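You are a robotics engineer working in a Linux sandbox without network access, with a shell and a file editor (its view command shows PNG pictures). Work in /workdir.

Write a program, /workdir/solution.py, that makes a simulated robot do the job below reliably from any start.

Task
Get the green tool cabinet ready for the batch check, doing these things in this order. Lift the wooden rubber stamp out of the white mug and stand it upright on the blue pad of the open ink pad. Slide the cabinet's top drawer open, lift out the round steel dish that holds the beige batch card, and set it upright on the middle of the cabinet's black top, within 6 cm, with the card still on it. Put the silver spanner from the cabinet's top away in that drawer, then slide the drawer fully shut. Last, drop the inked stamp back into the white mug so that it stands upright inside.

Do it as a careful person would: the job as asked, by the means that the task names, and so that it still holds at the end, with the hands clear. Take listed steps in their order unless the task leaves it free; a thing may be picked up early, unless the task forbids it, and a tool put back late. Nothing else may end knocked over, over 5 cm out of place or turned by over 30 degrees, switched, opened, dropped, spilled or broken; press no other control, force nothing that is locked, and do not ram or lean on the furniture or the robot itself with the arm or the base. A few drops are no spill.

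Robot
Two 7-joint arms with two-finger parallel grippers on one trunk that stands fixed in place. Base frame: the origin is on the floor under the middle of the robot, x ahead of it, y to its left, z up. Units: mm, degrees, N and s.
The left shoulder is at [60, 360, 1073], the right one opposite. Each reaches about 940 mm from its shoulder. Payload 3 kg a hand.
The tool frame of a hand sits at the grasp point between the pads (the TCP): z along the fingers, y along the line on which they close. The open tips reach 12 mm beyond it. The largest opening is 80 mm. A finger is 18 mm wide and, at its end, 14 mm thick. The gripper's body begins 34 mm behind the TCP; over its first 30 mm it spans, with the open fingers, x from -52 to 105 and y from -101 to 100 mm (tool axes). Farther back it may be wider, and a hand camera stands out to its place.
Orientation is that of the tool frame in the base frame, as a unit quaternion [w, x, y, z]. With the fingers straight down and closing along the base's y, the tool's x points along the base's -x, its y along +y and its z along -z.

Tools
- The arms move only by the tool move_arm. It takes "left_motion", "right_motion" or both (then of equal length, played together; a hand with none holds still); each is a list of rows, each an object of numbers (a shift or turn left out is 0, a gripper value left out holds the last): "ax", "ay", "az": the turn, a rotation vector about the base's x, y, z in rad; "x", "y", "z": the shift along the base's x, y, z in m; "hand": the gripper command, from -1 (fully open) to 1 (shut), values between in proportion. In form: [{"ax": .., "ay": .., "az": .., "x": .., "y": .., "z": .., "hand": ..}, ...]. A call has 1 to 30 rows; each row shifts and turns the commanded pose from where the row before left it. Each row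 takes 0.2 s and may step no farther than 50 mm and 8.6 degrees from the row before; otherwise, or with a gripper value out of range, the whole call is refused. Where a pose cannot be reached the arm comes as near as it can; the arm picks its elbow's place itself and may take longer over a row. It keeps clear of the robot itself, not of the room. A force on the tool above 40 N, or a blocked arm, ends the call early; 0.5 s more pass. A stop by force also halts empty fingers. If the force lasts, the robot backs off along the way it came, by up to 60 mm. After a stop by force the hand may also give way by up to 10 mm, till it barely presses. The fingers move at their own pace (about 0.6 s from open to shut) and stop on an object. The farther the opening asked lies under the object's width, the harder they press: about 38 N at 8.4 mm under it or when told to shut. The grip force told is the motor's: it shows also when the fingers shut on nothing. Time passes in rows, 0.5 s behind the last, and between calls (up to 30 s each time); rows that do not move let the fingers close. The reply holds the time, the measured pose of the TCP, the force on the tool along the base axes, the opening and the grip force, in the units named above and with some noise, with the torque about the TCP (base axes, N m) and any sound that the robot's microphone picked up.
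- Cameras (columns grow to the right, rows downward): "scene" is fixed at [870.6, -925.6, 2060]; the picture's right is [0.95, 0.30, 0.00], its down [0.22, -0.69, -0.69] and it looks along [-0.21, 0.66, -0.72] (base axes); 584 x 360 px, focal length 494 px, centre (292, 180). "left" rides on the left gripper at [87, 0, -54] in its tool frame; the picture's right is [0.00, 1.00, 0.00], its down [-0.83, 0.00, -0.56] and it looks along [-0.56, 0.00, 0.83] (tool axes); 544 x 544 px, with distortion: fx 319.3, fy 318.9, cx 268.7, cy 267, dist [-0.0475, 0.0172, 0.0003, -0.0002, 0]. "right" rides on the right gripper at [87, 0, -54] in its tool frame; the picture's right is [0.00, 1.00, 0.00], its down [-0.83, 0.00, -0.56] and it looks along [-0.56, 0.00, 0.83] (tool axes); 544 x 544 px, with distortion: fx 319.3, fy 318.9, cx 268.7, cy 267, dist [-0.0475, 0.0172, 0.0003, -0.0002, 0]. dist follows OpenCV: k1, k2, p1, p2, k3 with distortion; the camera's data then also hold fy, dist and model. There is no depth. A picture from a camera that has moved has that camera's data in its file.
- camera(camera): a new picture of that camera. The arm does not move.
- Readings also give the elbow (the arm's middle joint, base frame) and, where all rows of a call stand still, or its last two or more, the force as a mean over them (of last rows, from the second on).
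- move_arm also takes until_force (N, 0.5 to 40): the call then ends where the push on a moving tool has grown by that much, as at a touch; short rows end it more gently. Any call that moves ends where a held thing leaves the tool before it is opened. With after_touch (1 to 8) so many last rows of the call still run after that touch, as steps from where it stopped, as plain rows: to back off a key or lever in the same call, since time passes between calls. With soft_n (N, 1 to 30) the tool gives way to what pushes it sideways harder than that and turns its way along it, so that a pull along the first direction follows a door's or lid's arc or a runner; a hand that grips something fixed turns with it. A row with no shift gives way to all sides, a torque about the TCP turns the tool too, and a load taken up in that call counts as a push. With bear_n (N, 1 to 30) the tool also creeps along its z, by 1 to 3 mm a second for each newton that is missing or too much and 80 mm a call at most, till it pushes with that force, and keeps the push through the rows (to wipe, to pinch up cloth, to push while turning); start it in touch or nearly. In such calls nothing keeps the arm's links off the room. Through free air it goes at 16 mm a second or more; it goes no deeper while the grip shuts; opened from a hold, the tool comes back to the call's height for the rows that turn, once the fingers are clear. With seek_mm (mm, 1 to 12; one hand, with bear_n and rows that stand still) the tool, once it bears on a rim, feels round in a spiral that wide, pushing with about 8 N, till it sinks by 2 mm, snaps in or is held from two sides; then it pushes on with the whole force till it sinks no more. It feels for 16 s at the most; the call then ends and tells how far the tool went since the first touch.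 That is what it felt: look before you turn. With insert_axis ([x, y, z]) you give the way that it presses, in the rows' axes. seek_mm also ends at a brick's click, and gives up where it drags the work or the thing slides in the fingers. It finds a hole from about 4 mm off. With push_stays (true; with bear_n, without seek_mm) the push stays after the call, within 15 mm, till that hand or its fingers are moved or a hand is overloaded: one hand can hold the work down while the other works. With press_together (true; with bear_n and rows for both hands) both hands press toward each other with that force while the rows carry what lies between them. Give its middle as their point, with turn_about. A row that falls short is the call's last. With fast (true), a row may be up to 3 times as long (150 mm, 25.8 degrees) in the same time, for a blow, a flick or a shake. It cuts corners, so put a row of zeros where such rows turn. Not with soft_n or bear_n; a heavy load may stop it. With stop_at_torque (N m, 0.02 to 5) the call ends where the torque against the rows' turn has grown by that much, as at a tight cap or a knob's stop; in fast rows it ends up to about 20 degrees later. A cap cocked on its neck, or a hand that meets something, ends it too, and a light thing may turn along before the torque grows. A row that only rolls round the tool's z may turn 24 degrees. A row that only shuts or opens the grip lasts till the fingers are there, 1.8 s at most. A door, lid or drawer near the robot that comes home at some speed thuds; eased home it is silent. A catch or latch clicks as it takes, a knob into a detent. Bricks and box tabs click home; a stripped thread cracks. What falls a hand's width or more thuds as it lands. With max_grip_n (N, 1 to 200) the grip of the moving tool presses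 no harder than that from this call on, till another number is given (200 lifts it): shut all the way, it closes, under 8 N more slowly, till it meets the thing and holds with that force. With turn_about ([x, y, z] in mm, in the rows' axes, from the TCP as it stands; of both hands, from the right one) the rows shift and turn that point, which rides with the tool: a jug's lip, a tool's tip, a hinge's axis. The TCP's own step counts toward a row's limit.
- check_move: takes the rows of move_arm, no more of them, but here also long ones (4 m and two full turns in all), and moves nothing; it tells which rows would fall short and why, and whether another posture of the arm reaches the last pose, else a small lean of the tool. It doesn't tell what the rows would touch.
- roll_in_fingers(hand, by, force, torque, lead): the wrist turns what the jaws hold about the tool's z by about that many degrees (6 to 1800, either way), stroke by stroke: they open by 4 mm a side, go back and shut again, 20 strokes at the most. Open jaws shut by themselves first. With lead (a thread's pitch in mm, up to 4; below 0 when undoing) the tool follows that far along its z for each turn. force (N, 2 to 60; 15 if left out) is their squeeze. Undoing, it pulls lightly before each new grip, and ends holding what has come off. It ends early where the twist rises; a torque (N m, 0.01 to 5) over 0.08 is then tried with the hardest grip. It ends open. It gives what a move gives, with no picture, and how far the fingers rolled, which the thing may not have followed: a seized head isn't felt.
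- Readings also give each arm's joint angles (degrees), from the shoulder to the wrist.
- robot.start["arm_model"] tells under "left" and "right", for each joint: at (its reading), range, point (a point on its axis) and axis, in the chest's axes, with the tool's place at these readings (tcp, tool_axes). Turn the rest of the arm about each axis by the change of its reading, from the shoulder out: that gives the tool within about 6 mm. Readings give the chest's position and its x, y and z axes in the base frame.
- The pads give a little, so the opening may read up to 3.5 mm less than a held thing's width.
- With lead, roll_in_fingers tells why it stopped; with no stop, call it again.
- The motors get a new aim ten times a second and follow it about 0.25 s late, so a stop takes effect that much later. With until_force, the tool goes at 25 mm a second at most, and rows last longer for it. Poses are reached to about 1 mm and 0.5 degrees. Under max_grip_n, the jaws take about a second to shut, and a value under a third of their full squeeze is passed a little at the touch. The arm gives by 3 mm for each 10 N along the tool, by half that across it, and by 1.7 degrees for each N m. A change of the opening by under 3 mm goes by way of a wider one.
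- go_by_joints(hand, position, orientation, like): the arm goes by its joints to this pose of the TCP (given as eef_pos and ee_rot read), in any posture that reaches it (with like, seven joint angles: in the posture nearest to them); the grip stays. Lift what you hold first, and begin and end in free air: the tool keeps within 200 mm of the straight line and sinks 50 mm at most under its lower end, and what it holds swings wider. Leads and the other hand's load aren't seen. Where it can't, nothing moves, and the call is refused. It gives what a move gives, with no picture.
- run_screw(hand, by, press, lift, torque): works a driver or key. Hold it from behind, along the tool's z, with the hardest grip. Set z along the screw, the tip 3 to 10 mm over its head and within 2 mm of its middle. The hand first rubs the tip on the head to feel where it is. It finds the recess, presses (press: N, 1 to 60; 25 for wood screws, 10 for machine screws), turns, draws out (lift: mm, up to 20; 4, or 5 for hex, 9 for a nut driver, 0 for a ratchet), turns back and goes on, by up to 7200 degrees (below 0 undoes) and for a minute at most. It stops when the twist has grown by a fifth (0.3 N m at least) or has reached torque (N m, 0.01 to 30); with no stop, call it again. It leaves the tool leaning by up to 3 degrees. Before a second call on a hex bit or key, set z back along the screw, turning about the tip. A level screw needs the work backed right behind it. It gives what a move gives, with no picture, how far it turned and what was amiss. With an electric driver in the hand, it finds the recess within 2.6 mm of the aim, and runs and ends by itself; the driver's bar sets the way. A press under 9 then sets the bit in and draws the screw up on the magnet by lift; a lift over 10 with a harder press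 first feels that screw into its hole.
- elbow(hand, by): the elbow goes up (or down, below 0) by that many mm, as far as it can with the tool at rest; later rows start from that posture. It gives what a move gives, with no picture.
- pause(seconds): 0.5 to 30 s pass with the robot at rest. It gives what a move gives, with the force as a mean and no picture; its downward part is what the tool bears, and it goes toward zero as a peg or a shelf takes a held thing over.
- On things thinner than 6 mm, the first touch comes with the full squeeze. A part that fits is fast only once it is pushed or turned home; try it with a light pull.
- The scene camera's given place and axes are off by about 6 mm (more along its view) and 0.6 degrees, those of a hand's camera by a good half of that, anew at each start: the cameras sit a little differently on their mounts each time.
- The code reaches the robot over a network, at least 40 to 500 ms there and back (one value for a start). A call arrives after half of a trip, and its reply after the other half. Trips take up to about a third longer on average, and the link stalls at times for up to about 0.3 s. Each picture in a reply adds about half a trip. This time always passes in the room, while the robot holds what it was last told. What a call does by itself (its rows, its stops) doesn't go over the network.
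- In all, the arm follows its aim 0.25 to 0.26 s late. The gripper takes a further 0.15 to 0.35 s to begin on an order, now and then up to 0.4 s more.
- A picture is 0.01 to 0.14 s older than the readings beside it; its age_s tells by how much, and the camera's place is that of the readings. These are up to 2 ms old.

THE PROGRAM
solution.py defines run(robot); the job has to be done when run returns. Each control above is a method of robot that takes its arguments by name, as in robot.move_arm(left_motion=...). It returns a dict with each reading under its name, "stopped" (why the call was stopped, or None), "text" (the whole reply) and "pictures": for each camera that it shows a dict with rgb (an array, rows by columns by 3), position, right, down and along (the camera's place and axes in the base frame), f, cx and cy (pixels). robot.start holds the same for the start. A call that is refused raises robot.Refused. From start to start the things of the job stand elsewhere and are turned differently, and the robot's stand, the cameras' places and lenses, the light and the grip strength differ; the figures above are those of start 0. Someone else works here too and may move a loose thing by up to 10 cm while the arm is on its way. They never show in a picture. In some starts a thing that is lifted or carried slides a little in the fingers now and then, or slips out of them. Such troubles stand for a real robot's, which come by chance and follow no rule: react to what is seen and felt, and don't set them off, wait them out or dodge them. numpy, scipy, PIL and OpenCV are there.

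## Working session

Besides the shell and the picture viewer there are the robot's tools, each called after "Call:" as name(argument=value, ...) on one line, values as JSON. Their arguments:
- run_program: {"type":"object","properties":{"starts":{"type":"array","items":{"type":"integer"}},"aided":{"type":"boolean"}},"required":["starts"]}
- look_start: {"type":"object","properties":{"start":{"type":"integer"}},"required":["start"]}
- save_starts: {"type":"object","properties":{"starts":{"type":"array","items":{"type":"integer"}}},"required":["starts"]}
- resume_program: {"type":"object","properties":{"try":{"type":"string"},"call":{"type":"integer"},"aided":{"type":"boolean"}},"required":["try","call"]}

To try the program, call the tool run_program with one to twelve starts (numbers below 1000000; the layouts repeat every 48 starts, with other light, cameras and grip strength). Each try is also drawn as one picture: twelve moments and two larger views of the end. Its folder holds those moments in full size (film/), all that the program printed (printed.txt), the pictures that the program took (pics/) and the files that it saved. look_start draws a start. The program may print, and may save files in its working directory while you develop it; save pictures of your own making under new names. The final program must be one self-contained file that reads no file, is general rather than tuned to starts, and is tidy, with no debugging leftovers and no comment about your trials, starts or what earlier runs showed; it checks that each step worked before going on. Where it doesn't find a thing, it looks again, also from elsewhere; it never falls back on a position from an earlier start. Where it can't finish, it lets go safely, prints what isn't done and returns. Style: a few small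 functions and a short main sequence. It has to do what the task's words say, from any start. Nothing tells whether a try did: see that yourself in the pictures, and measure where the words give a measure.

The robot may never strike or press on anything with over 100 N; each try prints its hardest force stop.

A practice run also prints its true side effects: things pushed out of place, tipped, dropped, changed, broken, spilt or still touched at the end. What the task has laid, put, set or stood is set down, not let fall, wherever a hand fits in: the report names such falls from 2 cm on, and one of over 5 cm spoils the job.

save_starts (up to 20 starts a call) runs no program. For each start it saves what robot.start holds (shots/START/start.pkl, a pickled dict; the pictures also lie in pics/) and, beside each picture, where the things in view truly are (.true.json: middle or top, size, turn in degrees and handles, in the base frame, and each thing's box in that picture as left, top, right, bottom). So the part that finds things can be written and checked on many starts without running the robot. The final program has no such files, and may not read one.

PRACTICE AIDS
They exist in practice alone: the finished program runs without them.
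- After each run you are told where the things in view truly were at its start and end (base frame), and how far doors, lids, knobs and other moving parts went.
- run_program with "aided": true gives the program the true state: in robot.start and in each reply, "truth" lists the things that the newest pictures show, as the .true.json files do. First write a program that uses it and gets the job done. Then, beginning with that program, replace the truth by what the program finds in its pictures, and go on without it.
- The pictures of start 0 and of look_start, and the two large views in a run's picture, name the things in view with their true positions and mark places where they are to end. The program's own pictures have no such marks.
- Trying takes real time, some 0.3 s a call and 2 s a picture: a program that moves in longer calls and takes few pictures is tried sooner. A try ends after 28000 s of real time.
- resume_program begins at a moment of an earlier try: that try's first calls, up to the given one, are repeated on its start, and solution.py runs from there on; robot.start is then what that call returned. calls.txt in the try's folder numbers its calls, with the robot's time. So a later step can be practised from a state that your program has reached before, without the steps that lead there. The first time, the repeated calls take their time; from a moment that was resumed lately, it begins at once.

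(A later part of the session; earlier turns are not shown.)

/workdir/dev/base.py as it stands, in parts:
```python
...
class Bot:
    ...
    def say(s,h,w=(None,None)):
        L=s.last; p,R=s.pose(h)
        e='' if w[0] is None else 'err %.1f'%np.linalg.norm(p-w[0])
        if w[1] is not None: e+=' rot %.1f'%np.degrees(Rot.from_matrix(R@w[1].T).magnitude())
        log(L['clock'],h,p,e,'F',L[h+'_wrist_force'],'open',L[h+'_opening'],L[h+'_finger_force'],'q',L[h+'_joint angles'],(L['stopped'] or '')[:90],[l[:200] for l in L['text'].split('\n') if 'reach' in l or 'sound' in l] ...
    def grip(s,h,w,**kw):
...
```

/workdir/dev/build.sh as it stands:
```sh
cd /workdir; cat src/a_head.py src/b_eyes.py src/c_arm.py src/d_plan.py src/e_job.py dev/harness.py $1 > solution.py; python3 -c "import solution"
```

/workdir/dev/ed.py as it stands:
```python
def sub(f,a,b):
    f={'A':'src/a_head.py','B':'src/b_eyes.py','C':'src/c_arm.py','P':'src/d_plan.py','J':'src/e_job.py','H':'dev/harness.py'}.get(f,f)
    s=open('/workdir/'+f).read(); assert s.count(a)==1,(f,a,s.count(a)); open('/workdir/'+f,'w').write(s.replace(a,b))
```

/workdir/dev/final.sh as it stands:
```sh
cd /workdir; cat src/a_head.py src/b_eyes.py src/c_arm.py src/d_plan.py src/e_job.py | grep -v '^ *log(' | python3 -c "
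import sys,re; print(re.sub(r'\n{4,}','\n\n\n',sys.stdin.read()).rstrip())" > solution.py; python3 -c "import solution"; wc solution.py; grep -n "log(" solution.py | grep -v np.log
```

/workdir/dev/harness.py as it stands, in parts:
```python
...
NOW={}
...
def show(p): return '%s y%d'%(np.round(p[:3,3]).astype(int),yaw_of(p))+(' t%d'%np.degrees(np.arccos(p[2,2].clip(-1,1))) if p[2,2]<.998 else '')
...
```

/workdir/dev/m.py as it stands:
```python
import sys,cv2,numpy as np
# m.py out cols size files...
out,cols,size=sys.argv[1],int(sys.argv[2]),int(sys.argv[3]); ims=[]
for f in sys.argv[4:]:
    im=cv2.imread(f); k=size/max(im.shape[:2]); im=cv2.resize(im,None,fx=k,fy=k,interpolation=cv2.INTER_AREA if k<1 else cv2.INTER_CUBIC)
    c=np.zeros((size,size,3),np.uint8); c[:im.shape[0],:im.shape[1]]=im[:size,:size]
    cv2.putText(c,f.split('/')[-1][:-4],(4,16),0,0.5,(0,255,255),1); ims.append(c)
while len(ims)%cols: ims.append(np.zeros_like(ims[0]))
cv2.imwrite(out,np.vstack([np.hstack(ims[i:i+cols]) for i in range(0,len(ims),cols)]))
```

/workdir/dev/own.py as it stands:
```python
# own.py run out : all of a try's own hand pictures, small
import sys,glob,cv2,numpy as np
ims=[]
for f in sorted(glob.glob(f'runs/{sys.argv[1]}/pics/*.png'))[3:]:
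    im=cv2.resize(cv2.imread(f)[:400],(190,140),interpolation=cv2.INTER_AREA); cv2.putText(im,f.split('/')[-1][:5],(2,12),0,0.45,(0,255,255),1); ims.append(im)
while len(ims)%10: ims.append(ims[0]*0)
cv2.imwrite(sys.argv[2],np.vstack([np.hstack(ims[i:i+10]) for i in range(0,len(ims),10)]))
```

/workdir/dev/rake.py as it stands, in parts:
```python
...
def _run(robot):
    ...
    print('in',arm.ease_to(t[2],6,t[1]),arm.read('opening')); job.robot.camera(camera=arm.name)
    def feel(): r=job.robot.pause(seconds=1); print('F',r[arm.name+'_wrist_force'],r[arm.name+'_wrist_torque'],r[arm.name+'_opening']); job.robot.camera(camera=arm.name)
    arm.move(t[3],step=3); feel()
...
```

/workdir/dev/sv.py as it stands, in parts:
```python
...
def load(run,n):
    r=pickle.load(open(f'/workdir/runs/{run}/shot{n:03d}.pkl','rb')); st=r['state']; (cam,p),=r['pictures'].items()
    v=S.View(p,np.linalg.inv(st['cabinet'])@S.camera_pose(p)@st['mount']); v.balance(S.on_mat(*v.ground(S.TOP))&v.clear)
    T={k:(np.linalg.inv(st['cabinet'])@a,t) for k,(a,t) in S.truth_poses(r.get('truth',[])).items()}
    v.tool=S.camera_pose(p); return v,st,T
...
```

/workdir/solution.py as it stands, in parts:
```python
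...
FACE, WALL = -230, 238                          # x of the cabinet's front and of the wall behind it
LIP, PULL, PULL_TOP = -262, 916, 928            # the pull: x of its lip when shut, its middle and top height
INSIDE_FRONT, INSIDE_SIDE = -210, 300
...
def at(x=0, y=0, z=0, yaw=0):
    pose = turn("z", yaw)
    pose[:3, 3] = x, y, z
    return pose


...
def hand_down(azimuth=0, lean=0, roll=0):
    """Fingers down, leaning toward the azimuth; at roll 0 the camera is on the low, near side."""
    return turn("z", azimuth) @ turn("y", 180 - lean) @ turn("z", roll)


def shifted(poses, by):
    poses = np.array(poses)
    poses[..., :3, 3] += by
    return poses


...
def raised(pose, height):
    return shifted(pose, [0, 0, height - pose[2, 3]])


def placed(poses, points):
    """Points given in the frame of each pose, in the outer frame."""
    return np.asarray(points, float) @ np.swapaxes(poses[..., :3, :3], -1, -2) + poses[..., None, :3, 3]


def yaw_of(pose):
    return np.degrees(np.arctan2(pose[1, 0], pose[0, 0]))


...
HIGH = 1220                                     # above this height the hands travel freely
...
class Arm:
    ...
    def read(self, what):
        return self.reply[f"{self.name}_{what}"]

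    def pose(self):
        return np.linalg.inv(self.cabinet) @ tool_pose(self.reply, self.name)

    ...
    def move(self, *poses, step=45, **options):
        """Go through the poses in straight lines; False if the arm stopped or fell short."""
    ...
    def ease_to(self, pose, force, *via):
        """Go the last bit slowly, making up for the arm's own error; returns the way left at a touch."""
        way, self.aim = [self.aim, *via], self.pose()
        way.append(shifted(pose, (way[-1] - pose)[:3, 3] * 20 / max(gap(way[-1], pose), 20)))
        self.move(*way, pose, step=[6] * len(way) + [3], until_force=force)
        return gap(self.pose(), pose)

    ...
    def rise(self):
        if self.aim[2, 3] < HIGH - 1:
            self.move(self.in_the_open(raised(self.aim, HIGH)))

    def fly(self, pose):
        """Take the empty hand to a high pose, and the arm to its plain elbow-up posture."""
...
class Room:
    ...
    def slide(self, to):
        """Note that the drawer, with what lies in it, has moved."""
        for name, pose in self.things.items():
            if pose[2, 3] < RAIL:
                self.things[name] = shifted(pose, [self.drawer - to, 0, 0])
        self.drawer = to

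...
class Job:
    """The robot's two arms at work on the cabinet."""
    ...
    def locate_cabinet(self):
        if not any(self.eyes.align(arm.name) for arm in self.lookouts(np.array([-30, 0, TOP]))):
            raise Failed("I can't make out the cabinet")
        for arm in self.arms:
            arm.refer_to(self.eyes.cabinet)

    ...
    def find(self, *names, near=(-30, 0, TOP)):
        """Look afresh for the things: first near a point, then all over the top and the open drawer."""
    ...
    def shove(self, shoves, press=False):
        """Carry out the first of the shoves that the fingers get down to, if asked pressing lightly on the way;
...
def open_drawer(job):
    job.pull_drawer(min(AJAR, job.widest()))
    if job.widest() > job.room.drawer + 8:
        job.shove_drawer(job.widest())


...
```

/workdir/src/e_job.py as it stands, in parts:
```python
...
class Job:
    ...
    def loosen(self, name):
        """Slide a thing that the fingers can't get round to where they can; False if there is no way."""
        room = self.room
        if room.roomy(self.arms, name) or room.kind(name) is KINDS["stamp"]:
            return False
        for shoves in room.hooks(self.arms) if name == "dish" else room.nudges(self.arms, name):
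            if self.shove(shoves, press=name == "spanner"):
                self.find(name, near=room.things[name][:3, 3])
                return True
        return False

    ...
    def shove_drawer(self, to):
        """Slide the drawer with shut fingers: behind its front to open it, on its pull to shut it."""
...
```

View /tmp/s.png

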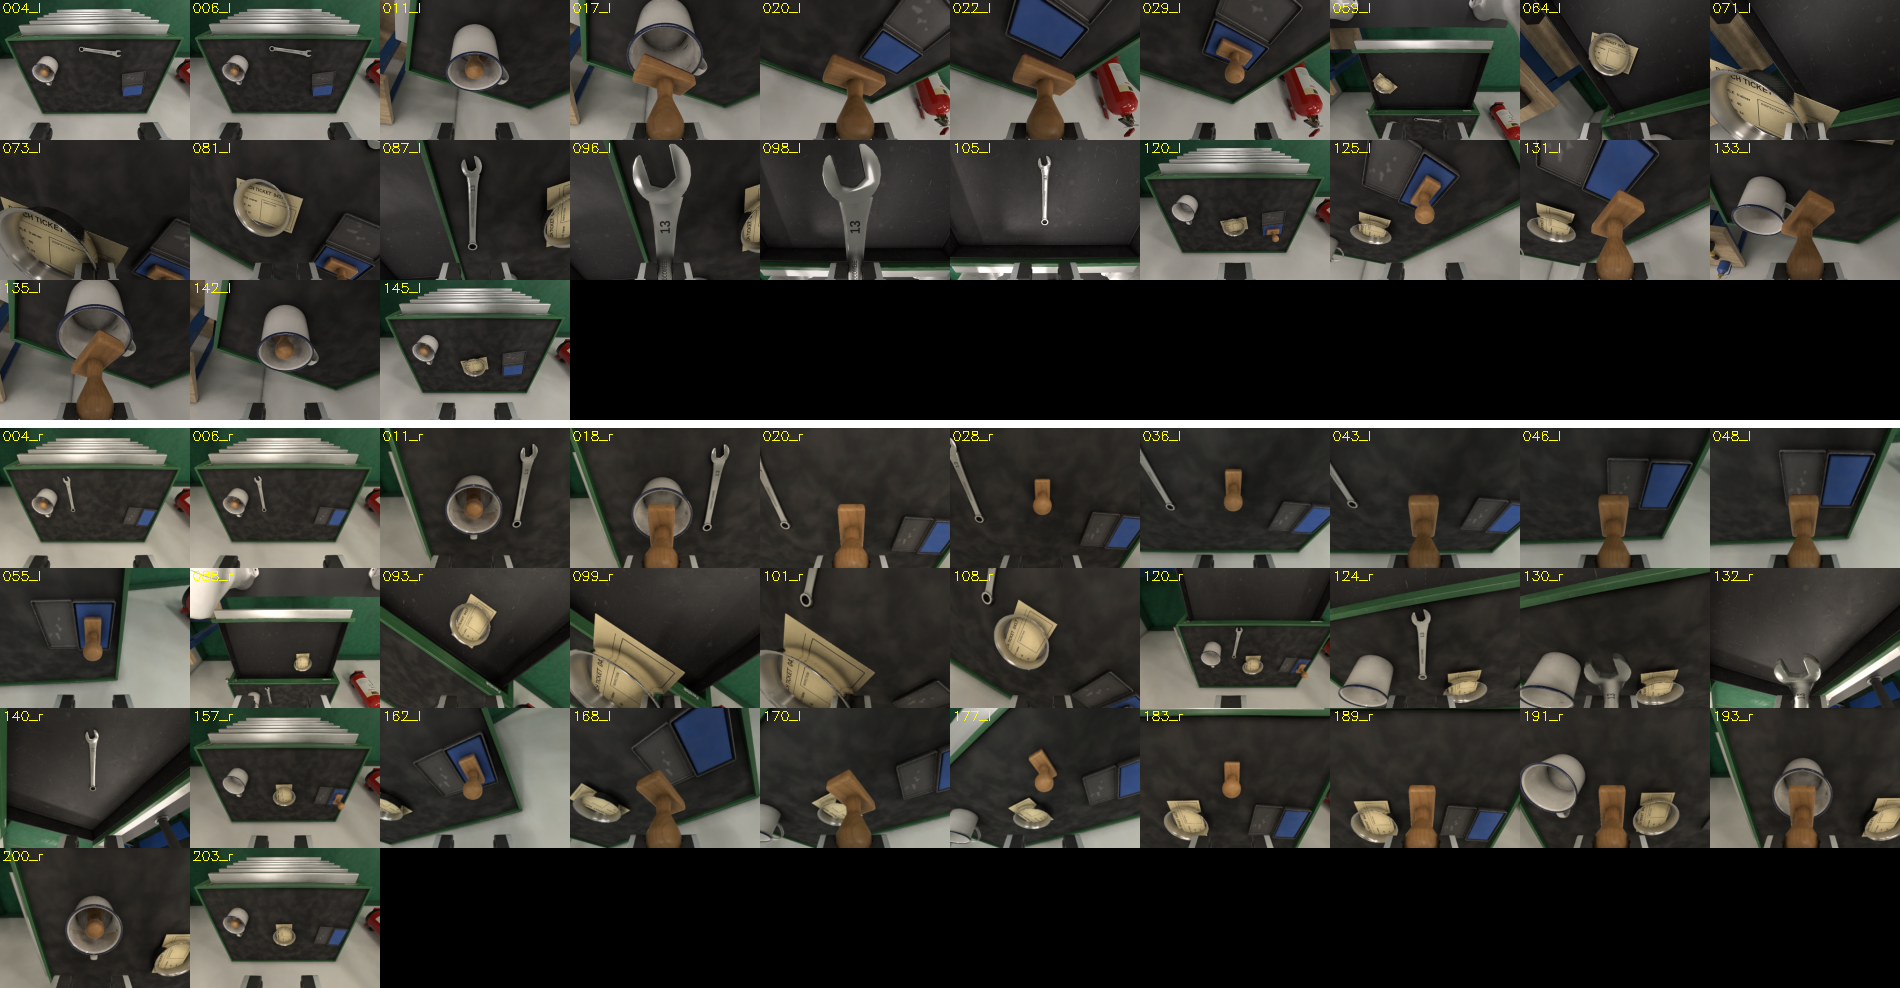

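```bash
cd /workdir; cat > dev/fk.py <<'EOF'
import sys,pickle,numpy as np
sys.path.insert(0,'/workdir')
from scipy.spatial.transform import Rotation as R
from scipy.optimize import least_squares
np.set_printoptions(precision=1,suppress=True,linewidth=200)
start=pickle.load(open('/workdir/runs/031_start41/shot000.pkl','rb'))
def fk(hand,q):
    m=start['arm_model'][hand]; T=np.eye(4); pts=[]; ax=[]
    for j,a in zip(m['joints'],q):
        p=np.array(j['point'],float); w=np.array(j['axis'],float); S=np.eye(4); S[:3,:3]=R.from_rotvec(w*np.radians(a-j['at'])).as_matrix(); S[:3,3]=p-S[:3,:3]@p
        pts.append((T@np.r_[p,1])[:3]+[0,0,1073]); ax.append(T[:3,:3]@w); T=T@S
    P=np.eye(4); P[:3,:3]=np.array(m['tool_axes']).T; P[:3,3]=m['tcp']; P=T@P; P[2,3]+=1073
    return P,np.array(pts),np.array(ax)
if __name__=='__main__':
    import pprint; pprint.pprint(start['arm_model'],width=200)
EOF
python dev/fk.py; python dev/m.py /tmp/s.png 2 544 runs/031_start41/pics/025_right.png runs/031_start41/pics/030_right.png
```

```text
{'left': {'at': [2.11, -38.61, -9.87, 118.09, -6.23, 100.04, -6.73],
          'axis': [[0.0, 0.0, -1.0], [0.0368, 0.9993, 0.0], [0.6235, -0.023, -0.7815], [-0.0976, 0.9895, -0.107], [-0.9779, -0.1153, -0.1743], [-0.1171, 0.9931, -0.0001], [0.0, 0.0001, 1.0]],
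          'point': [[60.0, 360.0, 0.0], [60.0, 360.0, 0.0], [-137.0, 367.3, 246.9], [-73.0, 379.1, 297.7], [287.2, 430.6, 445.3], [287.2, 430.6, 445.3], [374.6, 440.9, 338.3]],
          'range': [[-164.0, 164.0], [-99.0, 99.0], [-164.0, 164.0], [6.0, 174.0], [-164.0, 164.0], [-33.0, 179.0], [-209.0, 119.0]],
          'slides': [False, False, False, False, False, False, False],
          'tcp': [374.6, 440.9, 238.3],
          'tool_axes': [[-1.0, 0.0001, 0.0], [0.0001, 1.0, -0.0001], [0.0, -0.0001, -1.0]]},
 'right': {'at': [41.48, 11.36, 4.7, 70.34, -0.93, 98.33, 45.96],
           'axis': [[0.0, 0.0, 1.0], [-0.6623, 0.7492, 0.0], [0.1476, 0.1305, 0.9804], [-0.7203, 0.6935, 0.0161], [0.6879, 0.7111, 0.145], [-0.7187, 0.6953, 0.0], [0.0001, 0.0001, -1.0]],
           'point': [[60.0, -360.0, 0.0], [60.0, -360.0, 0.0], [106.6, -318.8, 309.8], [162.5, -260.3, 293.6], [419.4, 3.2, 430.9], [419.4, 3.2, 430.9], [480.6, 66.5, 323.9]],
           'range': [[-164.0, 164.0], [-99.0, 99.0], [-164.0, 164.0], [6.0, 174.0], [-164.0, 164.0], [-33.0, 179.0], [-209.0, 119.0]],
           'slides': [False, False, False, False, False, False, False],
           'tcp': [480.6, 66.5, 223.9],
           'tool_axes': [[-1.0, 0.0002, -0.0001], [0.0002, 1.0, 0.0001], [0.0001, 0.0001, -1.0]]}}
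```

View /tmp/s.png

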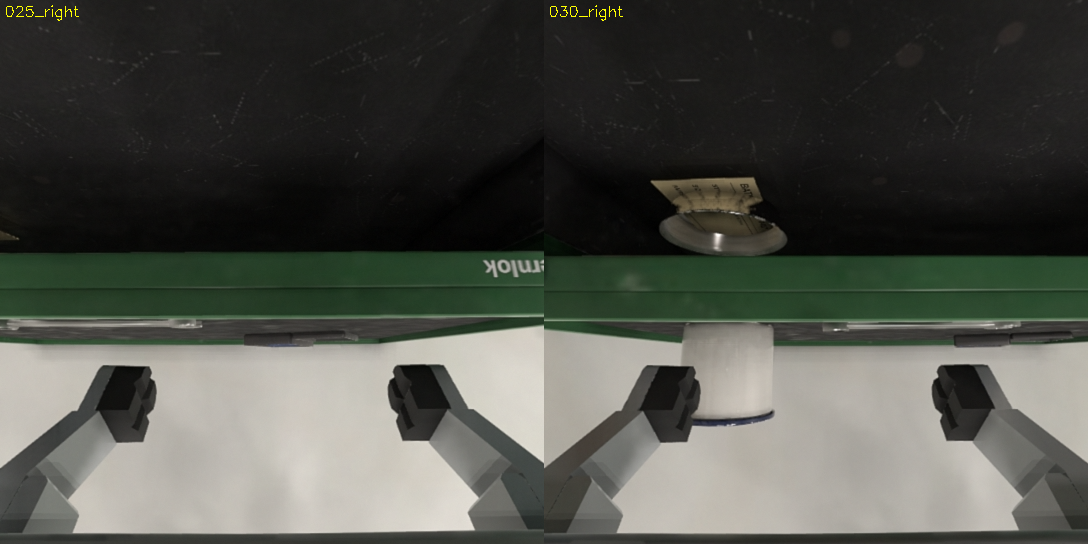

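```bash
cd /workdir && cat > dev/fk.py <<'EOF'
import sys,pickle,numpy as np
sys.path.insert(0,'/workdir')
from scipy.spatial.transform import Rotation as R
from scipy.optimize import least_squares
import solution as S
np.set_printoptions(precision=1,suppress=True,linewidth=200)
start=pickle.load(open('/workdir/runs/031_start41/shot000.pkl','rb'))
def fk(hand,q):
    m=start['arm_model'][hand]; T=np.eye(4); pts=[]; ax=[]
    for p,w,a0,a in zip(m['point'],m['axis'],m['at'],q):
        p=np.array(p,float); w=np.array(w,float); M=np.eye(4); M[:3,:3]=R.from_rotvec(w*np.radians(a-a0)).as_matrix(); M[:3,3]=p-M[:3,:3]@p
        pts.append((T@np.r_[p,1])[:3]+[0,0,1073]); ax.append(T[:3,:3]@w); T=T@M
    P=np.eye(4); P[:3,:3]=np.array(m['tool_axes']).T; P[:3,3]=m['tcp']; P=T@P; P[2,3]+=1073
    return P,np.array(pts),np.array(ax)
def ik(hand,goal,q7,rng):
    lo,hi=np.array(start['arm_model'][hand]['range']).T; out=[]
    for _ in range(8):
        def res(q):
            P=fk(hand,np.r_[q,q7])[0]; return np.r_[(P-goal)[:3,3],300*R.from_matrix(P[:3,:3]@goal[:3,:3].T).as_rotvec()]
        r=least_squares(res,rng.uniform(lo[:6],hi[:6])*.8+[0,0,0,5,0,0],bounds=(lo[:6],hi[:6]),max_nfev=60)
        if r.cost<1 and all(abs(r.x-o[:6]).max()>3 for o in out): out.append(np.r_[r.x,q7])
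    return out
if __name__=='__main__':
    cab=S.at(650.4,505,0,44.85); rng=np.random.default_rng(0)
    for hand in ('right','left'):
      for roll in (180,0):
        goal=cab@S.at(-205,-190,890)@S.hand_down(0,60,roll)
        for q7 in range(-205,120,25):
            for q in ik(hand,goal,q7,rng):
                P,pts,_=fk(hand,q); pts=S.placed(np.linalg.inv(cab),pts)
                if pts[4,2]>975: print(hand,roll,np.round(q).astype(int),'wrist',np.round(pts[4]).astype(int),'elbow',np.round(pts[3]).astype(int))
EOF
time python dev/fk.py
```

```text
right 180 [  12   64   42   74 -136   14  -80] wrist [-377 -277 1007] elbow [-737 -318 1157]
right 180 [  28   57   19   68 -142    4  -55] wrist [-359 -262 1037] elbow [-726 -261 1177]
right 180 [  38   57    6   63 -156    0  -30] wrist [-346 -234 1060] elbow [-721 -224 1178]
right 180 [ 59  57 -15  65 149   1  45] wrist [-353 -128 1047] elbow [-724 -141 1176]
right 180 [-108  -61  148   71  138    8   70] wrist [-369 -107 1020] elbow [-733  -95 1167]
right 180 [ 72  61 -32  71 138   8  70] wrist [-369 -107 1020] elbow [-733  -95 1167]
right 180 [ 87  73 -56  77 137  20  95] wrist [-388 -102  987] elbow [-750  -34 1124]
right 180 [-93 -73 124  77 137  20  95] wrist [-388 -102  987] elbow [-750  -34 1124]
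right 0 [  40   57    5   62 -160   -1 -205] wrist [-344 -227 1063] elbow [-720 -218 1177]
right 0 [  52   57   -7   62  162   -1 -155] wrist [-344 -153 1063] elbow [-720 -166 1176]
right 0 [  61   58  -17   66  146    2 -130] wrist [-356 -123 1043] elbow [-725 -133 1176]
right 0 [-119  -58  163   66  146    2 -130] wrist [-356 -123 1043] elbow [-725 -133 1176]
right 0 [  75   62  -36   72  137   10 -105] wrist [-373 -105 1013] elbow [-736  -83 1162]
right 0 [ 21  70  51  78  42 -32 -80] wrist [-392 -103  980] elbow [-715 -264 1135]
right 0 [ 90  77 -62  78 138  23 -80] wrist [-392 -103  980] elbow [-754  -23 1108]
right 0 [   9   66   47   75 -136   16   95] wrist [-380 -278 1000] elbow [-741 -331 1148]
left 180 [ 92  63 -71 131 -13  12 -80] wrist [-377 -103 1007] elbow [-683   57 1194]
left 180 [ 85  49 -66 127 -49  20 -55] wrist [-359 -118 1037] elbow [-630   65 1254]
left 180 [ 136  -74 -101  127 -131  109  -55] wrist [-359 -118 1037] elbow [-214  230 1147]
left 180 [-95 -49 114 127 -49  20 -55] wrist [-359 -118 1037] elbow [-630   65 1254]
left 0 [ 93  65 -71 131  -7  12  95] wrist [-380 -102 1000] elbow [-689   56 1183]
left 0 [-87 -65 109 131  -7  12  95] wrist [-380 -102 1000] elbow [-689   56 1183]
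real	0m11.904s
user	0m12.057s
sys	0m0.034s
```

```bash
cd /workdir && cat > dev/rim.py <<'EOF'

# ---- dev: drag the dish by its rim from under the top
def true_dish(job,arm):
    job.robot.camera(camera=arm.name); T=NOW['truth'].get('dish')
    p=T and np.linalg.inv(job.eyes.cabinet)@T[0]
    print('   dish',T and show(p),T and T[1],'tcp',arm.pose()[:3,3],'F',arm.read('wrist_force'),'q',arm.read('joint angles'))
    return p
def tip(x,y,z,lean): return at(x,y,z)@hand_down(0,lean,180)@at(z=-11)
def _run(robot):
    job=Job(robot); room=job.room; job.locate_cabinet(); job.find("mug","stamp","pad","spanner")
    open_drawer(job); print('drawer',room.drawer)
    left,arm=job.arms
    left.parked=left.fly(at(*left.shoulder[:2],1350,85-yaw_of(left.cabinet))@at(480)@hand_down()); print('left q',left.read('joint angles'))
    start=at(INSIDE_FRONT+9-room.drawer+15,100,PULL-2)@hand_down()
    went=job.shove([(0,arm,start,np.array([-15-30.,0,0]))]); room.slide(room.drawer+went-15); print('drawer',room.drawer)
    p=at(FACE-70,-150,1005)@hand_down(0,40); arm.fly(raised(p,HIGH)); arm.move(p,step=30); dish=true_dish(job,arm); arm.rise()
    x,y=dish[0,3]-55,max(dish[1,3],-190); print('rim under the top by',x-FACE)
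    high=tip(-290,y,1060,60); g=job.eyes.cabinet@high
    arm.reply=job.robot.go_by_joints(hand='right',position=g[:3,3].tolist(),orientation=np.roll(Rotation.from_matrix(g[:3,:3]).as_quat(),1).tolist(),like=[38,40,6,63,-156,0,-30]); arm.aim=high
    print('q',arm.read('joint angles'))
    print(arm.move(tip(-262,y,1000,55),tip(-250,y,935,55),step=15)); true_dish(job,arm)
    print('in',arm.ease_to(tip(FACE+42,y,899,60),3,tip(-232,y,902,58))); true_dish(job,arm)
    arm.move(shifted(arm.aim,[-2,0,0]))
    print('down',arm.ease_to(shifted(arm.aim,[0,0,-14]),1.5)); true_dish(job,arm)
    t=(arm.aim@at(z=11))[:3,3]; print('tip',t)
    for k in range(1,5):
        print(arm.move(tip(t[0]-11*k,y,t[2]-1*k,60-2.5*k),step=2,until_force=14)); true_dish(job,arm)
    arm.move(shifted(arm.aim,[0,0,15]),step=3); true_dish(job,arm)
    arm.move(tip(-262,y,1000,55),high,step=15); true_dish(job,arm)
EOF
sh dev/build.sh dev/rim.py
```

```text
(no output)
```

Call:
run_program(starts=[41], aided=true)

```text
start 41: the program ran to its end; ended at 96 s after 47 calls; force stops 1, the hardest at 890 N; side effects: none; picture: runs/065_start41/film.png
truly, at the start (base frame, mm): rubber stamp middle [718.0, 293.0, 1003.0], turned 45.0 degrees; ink pad top [621.0, 671.0, 974.0], turned 69.0 degrees; top tool cabinet drawer middle [579.0, 438.0, 872.0], slid to 0.0 (shut 0.0, open 375.0); tool cabinet top top [649.0, 508.0, 960.0], turned -45.0 degrees; spanner middle [575.0, 394.0, 964.0], turned 128.0 degrees; enamel mug middle [728.0, 304.0, 1000.0], turned 45.0 degrees
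truly, at the end (base frame, mm): rubber stamp middle [718.0, 293.0, 1003.0], turned 45.0 degrees; ink pad top [621.0, 671.0, 974.0], turned 69.0 degrees; top tool cabinet drawer middle [444.0, 302.0, 872.0], slid to 191.7 (shut 0.0, open 375.0); steel parts dish middle [674.0, 250.0, 870.0], turned 47.0 degrees; tool cabinet top top [649.0, 508.0, 960.0], turned -45.0 degrees; spanner middle [575.0, 394.0, 964.0], turned 128.0 degrees; enamel mug middle [728.0, 304.0, 1000.0], turned 45.0 degrees; batch card middle [674.0, 250.0, 866.0], turned 47.0 degrees; second tool cabinet drawer middle [579.0, 438.0, 779.0], slid to 0.0 (shut 0.0, open 375.0)
truly, parts that move: top tool cabinet drawer slides from 0 (shut) to 375 (open) mm: 0 at the start, 0 to 196.4 on the way, 191.7 at the end; second tool cabinet drawer slides from 0 (shut) to 375 (open) mm: 0 at the start, 0 to 0 on the way, 0 at the end; third tool cabinet drawer slides from 0 (shut) to 375 (open) mm: 0 at the start, 0 to 0 on the way, 0 at the end; fourth tool cabinet drawer slides from 0 (shut) to 375 (open) mm: 0 at the start, 0 to 0 on the way, 0 at the end
drawer 170.83604903841416
left q [-85.7, -8.8, 0.5, 87.0, 0.3, 101.9, -0.2]
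drawer 195.22012731412792
   dish [-163 -197  852] y2 0 tcp [-299.  -148.8 1005.6] F [-0.4, 0.7, 0.2] q [23.2, 27.3, 23.8, 107.6, -50.3, 10.4, 42.8]
rim under the top by 11.915799716643619
q [17.5, 25.4, 24.6, 97.5, -127.5, 1.1, -63.9]
True
   dish None None tcp [-259.4 -190.5  942.2] F [-0.1, 0.0, 0.2] q [21.5, 43.0, 22.4, 87.1, -127.4, 4.1, -68.6]
in 12.741889426269744
   dish None None tcp [-209.9 -187.1  904.1] F [0.3, 0.2, 0.9] q [17.5, 57.7, 34.7, 74.7, -157.6, 13.2, -52.1]
down 14.572920091731774
   dish None None tcp [-225.6 -193.7  918.8] F [0.1, -0.5, -0.7] q [6.9, 61.9, 47.0, 75.8, -160.5, 6.5, -54.4]
tip [-215.8 -192.1  914.1]
True
   dish None None tcp [-236.6 -190.1  917.5] F [0.6, -0.1, 0.0] q [19.0, 50.5, 27.8, 81.0, -133.5, 7.2, -67.6]
True
   dish None None tcp [-248.2 -188.8  916.7] F [0.4, 0.2, 0.7] q [20.5, 48.0, 24.6, 83.8, -128.0, 5.6, -70.5]
True
   dish None None tcp [-259.3 -189.1  915.5] F [-0.6, -0.7, -0.2] q [22.2, 45.8, 21.2, 86.4, -122.0, 3.7, -74.0]
True
   dish [-163 -197  852] y2 0 tcp [-270.2 -188.7  914.7] F [0.1, -0.4, -0.7] q [24.9, 43.3, 16.7, 89.4, -113.3, 1.8, -80.1]
   dish [-163 -197  852] y2 0 tcp [-269.8 -188.8  930. ] F [-0.5, 0.4, -0.3] q [26.0, 41.3, 14.9, 90.7, -107.9, 0.7, -84.2]
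   dish [-163 -197  852] y2 0 tcp [-300.7 -189.5 1063.3] F [-0.1, -0.3, -1.1] q [16.7, 25.5, 25.4, 98.0, -126.5, 1.4, -64.8]
```

```bash
cd /workdir; grep -E "^#(3[0-9]|4[0-9]|2[5-9]) " runs/065_start41/log.txt | cut -c1-330; ls runs/065_start41/film runs/065_start41/pics
```

```text
#25 61.8 R move 8  [-299.  -148.8 1005.6] F [0 1 0] w 0.0 q [ 23  27  24 108 -50  10  43]
#26 camera right
#27 63.9 R move 5  [-298.4 -149.9 1221.9] F [0 0 2] w 0.0 q [  8  15  45  97 -23  34  18]
#28 67.2 R go_b 0  [-299.4 -189.9 1065.7] F [0 0 0] w 0.0 q [  18   25   25   98 -128    1  -64]
#29 70.1 R move 10  [-259.4 -190.5  942.2] F [0 0 0] w 0.0 q [  22   43   22   87 -127    4  -69]
#30 camera right
#31 75.3 R move 19 3 [-209.9 -187.1  904.1] F [0 0 1] w 0.0 q [  18   58   35   75 -158   13  -52] the right forearm leant on something, up to 1195 N hardest press of base, trunk or arm so far: 669 N stopped in row 15 (right hand): the arm was blocked (forearm on something outside); the commanded pose is now the measured one
#32 camera right
#33 78.5 R move 1  [-226.6 -185.6  920.7] F [-17 -29   4] w 0.0 q [   7   60   47   80 -164   14  -49] the right forearm leant on something, up to 1644 N hardest press of base, trunk or arm so far: 824 N stopped in row 1 (right hand): the force on the tool passed its limit at 890 N (the readings are from after the stop); the com
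#34 81.5 R move 7 1.5 [-225.6 -193.7  918.8] F [ 0  0 -1] w 0.0 q [   7   62   47   76 -160    6  -54] the right forearm leant on something, up to 1656 N hardest press of base, trunk or arm so far: 1172 N stopped in row 6 (right hand): the arm was blocked (forearm on something outside); the commanded pose is now the measured one
#35 camera right
#36 83.8 R move 6 14 [-236.6 -190.1  917.5] F [1 0 0] w 0.0 q [  19   50   28   81 -134    7  -68] the right forearm leant on something, up to 10 N hardest press of base, trunk or arm so far: 1172 N
#37 camera right
#38 86.1 R move 6 14 [-248.2 -188.8  916.7] F [0 0 1] w 0.0 q [  20   48   25   84 -128    6  -70] hardest press of base, trunk or arm so far: 1172 N
#39 camera right
#40 88.3 R move 6 14 [-259.3 -189.1  915.5] F [-1 -1  0] w 0.0 q [  22   46   21   86 -122    4  -74] hardest press of base, trunk or arm so far: 1172 N
#41 camera right
#42 90.5 R move 6 14 [-270.2 -188.7  914.7] F [ 0  0 -1] w 0.0 q [  25   43   17   89 -113    2  -80] hardest press of base, trunk or arm so far: 1172 N
#43 camera right
#44 92.8 R move 6  [-269.8 -188.8  930. ] F [0 0 0] w 0.0 q [  26   41   15   91 -108    1  -84] hardest press of base, trunk or arm so far: 1172 N
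#45 camera right
#46 95.8 R move 10  [-300.7 -189.5 1063.3] F [ 0  0 -1] w 0.0 q [  17   26   25   98 -126    1  -65] hardest press of base, trunk or arm so far: 1172 N
#47 camera right
runs/065_start41/film:
00_0s.png
01_6s.png
02_18s.png
03_24s.png
04_36s.png
05_41s.png
06_54s.png
07_62s.png
08_75s.png
09_82s.png
10_96s.png
11_96s.png

runs/065_start41/pics:
000_left.json
000_left.png
000_right.json
000_right.png
000_scene.json
000_scene.png
004_left.json
004_left.png
006_left.json
006_left.png
036_right.json
036_right.png
041_right.json
041_right.png
044_right.json
044_right.png
048_right.json
048_right.png
050_right.json
050_right.png
052_right.json
052_right.png
055_right.json
055_right.png
057_right.json
057_right.png
059_right.json
059_right.png
062_right.json
062_right.png
```

View /workdir/runs/065_start41/film.png

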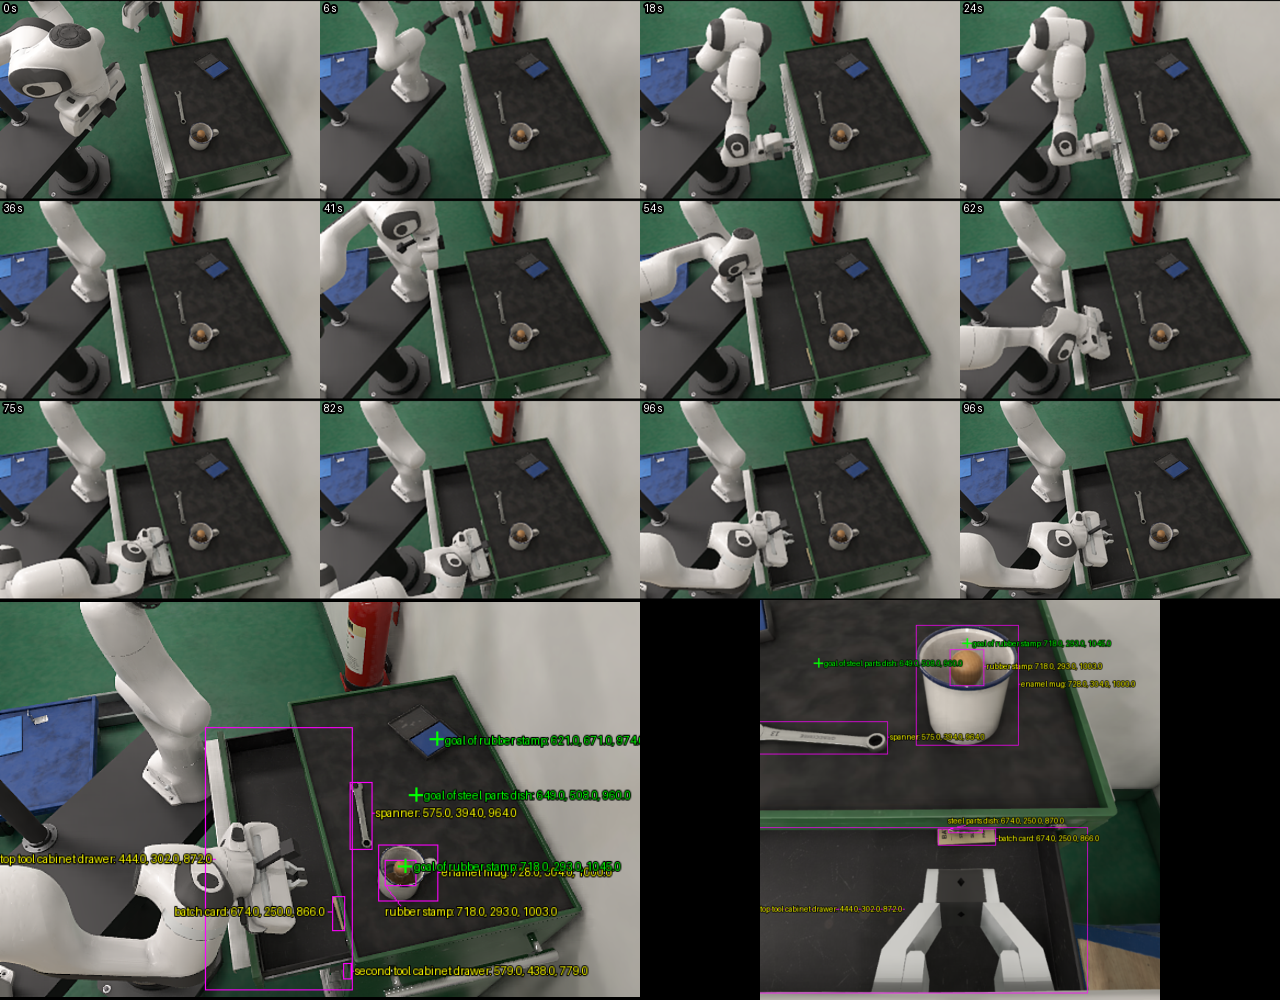

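```bash
cd /workdir && sh dev/final.sh && cmp solution.py dev/pure_v5.py; echo "logs: $(ls runs/*/log.txt | wc -l), from 025 on: $(ls runs/0{2[5-9],[3-6]?}_*/log.txt | wc -l)"; grep -l "leant on\|hardest press\|was blocked" runs/*/log.txt; echo; grep -H "leant on" runs/0{2[0-9],[3-6]?}_*/log.txt | grep -v 065_ | sed 's/ F \[.*q \[/ q[/' | cut -c1-260 | head -40; cat runs/064_start557/calls.txt | head -20
```

```text
 1343  9200 71534 solution.py
logs: 200, from 025 on: 142
runs/021_start29/log.txt
runs/022_start29/log.txt
runs/022_start77/log.txt
runs/023_start125/log.txt
runs/023_start77/log.txt
runs/027_start19/log.txt
runs/030_start23/log.txt
runs/030_start71/log.txt
runs/048_start20/log.txt
runs/048_start40/log.txt
runs/051_start29/log.txt
runs/061_start29/log.txt
runs/063_start29/log.txt
runs/065_start41/log.txt

runs/021_start29/log.txt:#49 99.9 L go_b 0  [-445.6  -66.1 1370. ] q[ 34 -32   0 105  -3 106  78] the left upper arm leant on something, up to 6 N
runs/021_start29/log.txt:#60 128.9 L go_b 0  [-486.9  -66.2 1370.1] q[ 38 -32   2 105  -2 107  84] the left upper arm leant on something, up to 10 N
runs/021_start29/log.txt:#73 154.3 L move 24  [  -1.8   52.4 1098.8] q[  50  -25  -71  129  -24   41 -140] the left upper arm leant on something, up to 10 N
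runs/022_start29/log.txt:#67 131.4 L go_b 0  [-446.1  -66.4 1370.5] q[ 34 -32   0 105  -3 106  78] the left upper arm leant on something, up to 12 N
runs/022_start29/log.txt:#78 159.5 L go_b 0  [-487.8  -66.1 1369.9] q[ 38 -32   2 105  -2 107  84] the left upper arm leant on something, up to 9 N
runs/022_start29/log.txt:#89 181.0 L move 24  [   0.1   51.8 1099.2] q[  51  -25  -71  128  -24   42 -140] the left upper arm leant on something, up to 8 N
runs/022_start77/log.txt:#100 208.1 L go_b 0  [-445.6  -65.3 1370.6] q[ 34 -32   0 105  -3 106  78] the left upper arm leant on something, up to 11 N
runs/022_start77/log.txt:#111 237.4 L go_b 0  [-485.6  -65.6 1370.5] q[ 38 -32   2 105  -2 107  84] the left upper arm leant on something, up to 8 N
runs/023_start125/log.txt:#60 145.2 L go_b 0  [-445.2  -68.5 1369.9] q[ 34 -31   0 104  -3 106  78] the left upper arm leant on something, up to 11 N
runs/023_start125/log.txt:#71 178.2 L go_b 0  [-483.7  -71.6 1369.9] q[ 38 -31   1 104  -2 107  84] the left upper arm leant on something, up to 9 N
runs/023_start125/log.txt:#82 204.7 L move 24  [  -1.2   50.6 1100. ] q[  53  -27  -73  128  -27   42 -138] the left upper arm leant on something, up to 7 N
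runs/023_start77/log.txt:#47 101.6 L go_b 0  [-446.7  -65.6 1370.4] q[ 34 -32   0 105  -3 106  79] the left upper arm leant on something, up to 12 N
runs/023_start77/log.txt:#58 130.9 L go_b 0  [-487.9  -65.5 1369.8] q[ 38 -32   2 105  -2 107  84] the left upper arm leant on something, up to 5 N
runs/023_start77/log.txt:#69 153.2 L move 24  [  -0.1   50.2 1098.4] q[  49  -24  -70  129  -23   41 -141] the left upper arm leant on something, up to 8 N
runs/027_start19/log.txt:#172 425.9 L move 10 4 [ 168.2 -120.7  976.9] q[ -22   66   23   50  -31   23 -169] the left forearm leant on something, up to 12 N
runs/030_start23/log.txt:#35 69.4 L move 24  [-375.9  -76.5 1051.4] q[ 53 -35 -19 156 -47  63 -73] the left upper arm leant on something, up to 4 N
runs/030_start71/log.txt:#35 73.3 L move 24  [-376.3  -75.8 1052.5] q[ 54 -35 -19 156 -46  63 -73] the left upper arm leant on something, up to 6 N
runs/048_start20/log.txt:#118 237.7 L move 24  [ -26.9  227.4 1162.4] q[-10  50  16  40  35 137  37] the left wrist leant on something, up to 19 N stopped in row 23 (left hand): the arm was blocked; the commanded pose is now the measured one
runs/048_start20/log.txt:#126 250.8 L move 3  [ -22.3  238.3 1134.6] q[-15  30  11  77  42 113  32] the left wrist leant on something, up to 100 N stopped in row 3 (left hand): the arm was blocked; the commanded pose is now the measured one
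runs/048_start20/log.txt:#127 251.7 L move 2  [ -22.4  238.6 1135.7] q[-15  30  11  77  42 113  33] the left wrist leant on something, up to 24 N stopped in row 2 (left hand): the arm was blocked; the commanded pose is now the measured one
runs/048_start20/log.txt:#128 252.5 L move 2  [ -22.9  238.3 1140.6] q[-15  29  11  77  42 113  33] the left wrist leant on something, up to 14 N stopped in row 2 (left hand): the arm was blocked; the commanded pose is now the measured one
runs/048_start40/log.txt:#39 88.4 L move 2  [  14.5  237.3 1123.5] q[10 26 -6 80 45 96 35] the left wrist leant on something, up to 33 N stopped in row 2 (left hand): the force on the tool passed its limit at 40 N (the readings are from after the stop); the co
runs/048_start40/log.txt:#40 89.5 L move 2  [  14.3  237.7 1125.6] q[10 26 -6 80 45 96 35] the left wrist leant on something, up to 32 N stopped in row 2 (left hand): the arm was blocked (hand on something outside); the commanded pose is now the measured one
runs/048_start40/log.txt:#41 90.7 L move 3  [  13.2  237.6 1152.9] q[ 9 25 -5 77 45 99 37] the left wrist leant on something, up to 40 N stopped in row 3 (left hand): the arm was blocked; the commanded pose is now the measured one
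runs/051_start29/log.txt:#108 185.2 L go_b 0  [-446.   -66.1 1369.9] q[ 34 -32   0 105  -3 106  78] the left upper arm leant on something, up to 6 N
runs/051_start29/log.txt:#119 213.0 L go_b 0  [-484.6  -67.  1370.2] q[ 38 -32   1 105  -2 107  84] the left upper arm leant on something, up to 9 N
runs/051_start29/log.txt:#132 236.9 L move 24  [   1.1   52.7 1099.5] q[  50  -25  -71  129  -23   41 -141] the left upper arm leant on something, up to 11 N
runs/061_start29/log.txt:#49 96.2 L go_b 0  [-444.8  -67.2 1370. ] q[ 34 -31   0 105  -3 106  78] the left upper arm leant on something, up to 9 N
runs/061_start29/log.txt:#60 125.7 L go_b 0  [-485.6  -68.5 1369.6] q[ 38 -32   1 105  -2 107  84] the left upper arm leant on something, up to 6 N
runs/063_start29/log.txt:#47 95.8 L go_b 0  [-446.7  -66.4 1369.1] q[ 34 -32   0 105  -3 106  79] the left upper arm leant on something, up to 13 N
runs/063_start29/log.txt:#58 125.1 L go_b 0  [-485.8  -66.2 1369.6] q[ 38 -32   2 105  -2 107  84] the left upper arm leant on something, up to 7 N
runs/063_start29/log.txt:#71 149.8 L move 24  [  -1.1   49.9 1100.3] q[  50  -25  -71  129  -24   41 -140] the left upper arm leant on something, up to 9 N
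1 4.2 s go_by_joints
2 6.6 s go_by_joints
3 6.7 s camera
4 7.6 s go_by_joints
5 7.7 s camera
6 12.1 s move_arm
7 14.1 s go_by_joints
8 15.1 s move_arm
9 15.2 s camera
10 17.6 s move_arm
11 20.0 s move_arm
12 21.0 s move_arm
13 23.0 s move_arm
14 23.1 s camera
15 26.4 s move_arm
16 26.5 s camera
17 28.8 s move_arm
18 28.9 s camera
19 30.8 s move_arm
20 35.2 s move_arm
```

```bash
cd /workdir && cat > /tmp/e.py <<'EOF'
import sys; sys.path.insert(0,'dev')
from ed import sub
sub('J','''            if self.shove(shoves, press=name == "spanner"):
                self.find(''','''            if self.shove(shoves, press=name == "spanner"):
                if name == "dish":
                    self.shove_drawer(room.drawer)      # it may have come along, into an arm's way
                self.find(''')
EOF
python /tmp/e.py && sh dev/build.sh
```

```text
(no output)
```

Call:
run_program(starts=[29,77,125], aided=true)

```text
start 29: the program ran to its end; ended at 354 s after 180 calls; force stops 1, the hardest at 40 N; side effects: none; picture: runs/066_start29/film.png
truly, at the start (base frame, mm): rubber stamp middle [686.0, 375.0, 1003.0], turned 45.0 degrees; ink pad top [624.0, 750.0, 974.0], turned 74.0 degrees; top tool cabinet drawer middle [544.0, 473.0, 872.0], slid to 0.0 (shut 0.0, open 375.0); tool cabinet top top [614.0, 543.0, 960.0], turned -45.0 degrees; spanner middle [550.0, 365.0, 964.0], turned 115.0 degrees; enamel mug middle [697.0, 385.0, 1000.0], turned 45.0 degrees
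truly, at the end (base frame, mm): rubber stamp middle [685.0, 372.0, 1003.0], turned 45.0 degrees; ink pad top [624.0, 750.0, 974.0], turned 74.0 degrees; top tool cabinet drawer middle [544.0, 473.0, 872.0], slid to -0.0 (shut 0.0, open 375.0); steel parts dish middle [616.0, 545.0, 977.0], turned -14.0 degrees; tool cabinet top top [614.0, 543.0, 960.0], turned -45.0 degrees; enamel mug middle [697.0, 384.0, 1000.0], turned 45.0 degrees; batch card middle [616.0, 545.0, 974.0], turned -14.0 degrees; ink pad middle [589.0, 760.0, 968.0], turned 74.0 degrees
truly, parts that move: top tool cabinet drawer slides from 0 (shut) to 375 (open) mm: 0 at the start, 0 to 180.1 on the way, -0 at the end; second tool cabinet drawer slides from 0 (shut) to 375 (open) mm: 0 at the start, 0 to 0 on the way, 0 at the end; third tool cabinet drawer slides from 0 (shut) to 375 (open) mm: 0 at the start, 0 to 0 on the way, 0 at the end; fourth tool cabinet drawer slides from 0 (shut) to 375 (open) mm: 0 at the start, 0 to 0 on the way, 0 at the end

start 77: the program ran to its end; ended at 316 s after 150 calls; force stops 0; side effects: none; picture: runs/066_start77/film.png
truly, at the start (base frame, mm): rubber stamp middle [686.0, 375.0, 1003.0], turned 45.0 degrees; ink pad top [623.0, 750.0, 974.0], turned 74.0 degrees; top tool cabinet drawer middle [544.0, 473.0, 872.0], slid to 0.0 (shut 0.0, open 375.0); tool cabinet top top [614.0, 543.0, 960.0], turned -45.0 degrees; spanner middle [550.0, 365.0, 964.0], turned 115.0 degrees; enamel mug middle [696.0, 385.0, 1000.0], turned 45.0 degrees
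truly, at the end (base frame, mm): rubber stamp middle [686.0, 376.0, 1003.0], turned 45.0 degrees; ink pad top [623.0, 749.0, 974.0], turned 74.0 degrees; top tool cabinet drawer middle [544.0, 473.0, 872.0], slid to -0.0 (shut 0.0, open 375.0); steel parts dish middle [615.0, 543.0, 977.0], turned -128.0 degrees; tool cabinet top top [614.0, 543.0, 960.0], turned -45.0 degrees; enamel mug middle [696.0, 385.0, 1000.0], turned 45.0 degrees; batch card middle [616.0, 543.0, 974.0], turned -128.0 degrees; ink pad middle [589.0, 759.0, 968.0], turned 74.0 degrees
truly, parts that move: top tool cabinet drawer slides from 0 (shut) to 375 (open) mm: 0 at the start, 0 to 182.4 on the way, -0 at the end; second tool cabinet drawer slides from 0 (shut) to 375 (open) mm: 0 at the start, 0 to 0 on the way, 0 at the end; third tool cabinet drawer slides from 0 (shut) to 375 (open) mm: 0 at the start, 0 to 0 on the way, 0 at the end; fourth tool cabinet drawer slides from 0 (shut) to 375 (open) mm: 0 at the start, 0 to 0 on the way, 0 at the end

start 125: the program ran to its end; ended at 427 s after 168 calls; force stops 0; side effects: none; picture: runs/066_start125/film.png
truly, at the start (base frame, mm): rubber stamp middle [686.0, 375.0, 1003.0], turned 45.0 degrees; ink pad top [623.0, 750.0, 974.0], turned 74.0 degrees; top tool cabinet drawer middle [544.0, 473.0, 872.0], slid to 0.0 (shut 0.0, open 375.0); tool cabinet top top [614.0, 543.0, 960.0], turned -45.0 degrees; spanner middle [550.0, 365.0, 964.0], turned 115.0 degrees; enamel mug middle [696.0, 385.0, 1000.0], turned 45.0 degrees
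truly, at the end (base frame, mm): rubber stamp middle [683.0, 375.0, 1003.0], turned 45.0 degrees; ink pad top [624.0, 750.0, 974.0], turned 74.0 degrees; top tool cabinet drawer middle [544.0, 473.0, 872.0], slid to -0.0 (shut 0.0, open 375.0); steel parts dish middle [616.0, 543.0, 977.0], turned 43.0 degrees; tool cabinet top top [614.0, 543.0, 960.0], turned -45.0 degrees; enamel mug middle [696.0, 385.0, 1000.0], turned 45.0 degrees; batch card middle [616.0, 543.0, 974.0], turned 43.0 degrees; ink pad middle [589.0, 760.0, 968.0], turned 74.0 degrees
truly, parts that move: top tool cabinet drawer slides from 0 (shut) to 375 (open) mm: 0 at the start, 0 to 179.5 on the way, -0 at the end; second tool cabinet drawer slides from 0 (shut) to 375 (open) mm: 0 at the start, 0 to 0 on the way, 0 at the end; third tool cabinet drawer slides from 0 (shut) to 375 (open) mm: 0 at the start, 0 to 0 on the way, 0 at the end; fourth tool cabinet drawer slides from 0 (shut) to 375 (open) mm: 0 at the start, 0 to 0 on the way, 0 at the end
```

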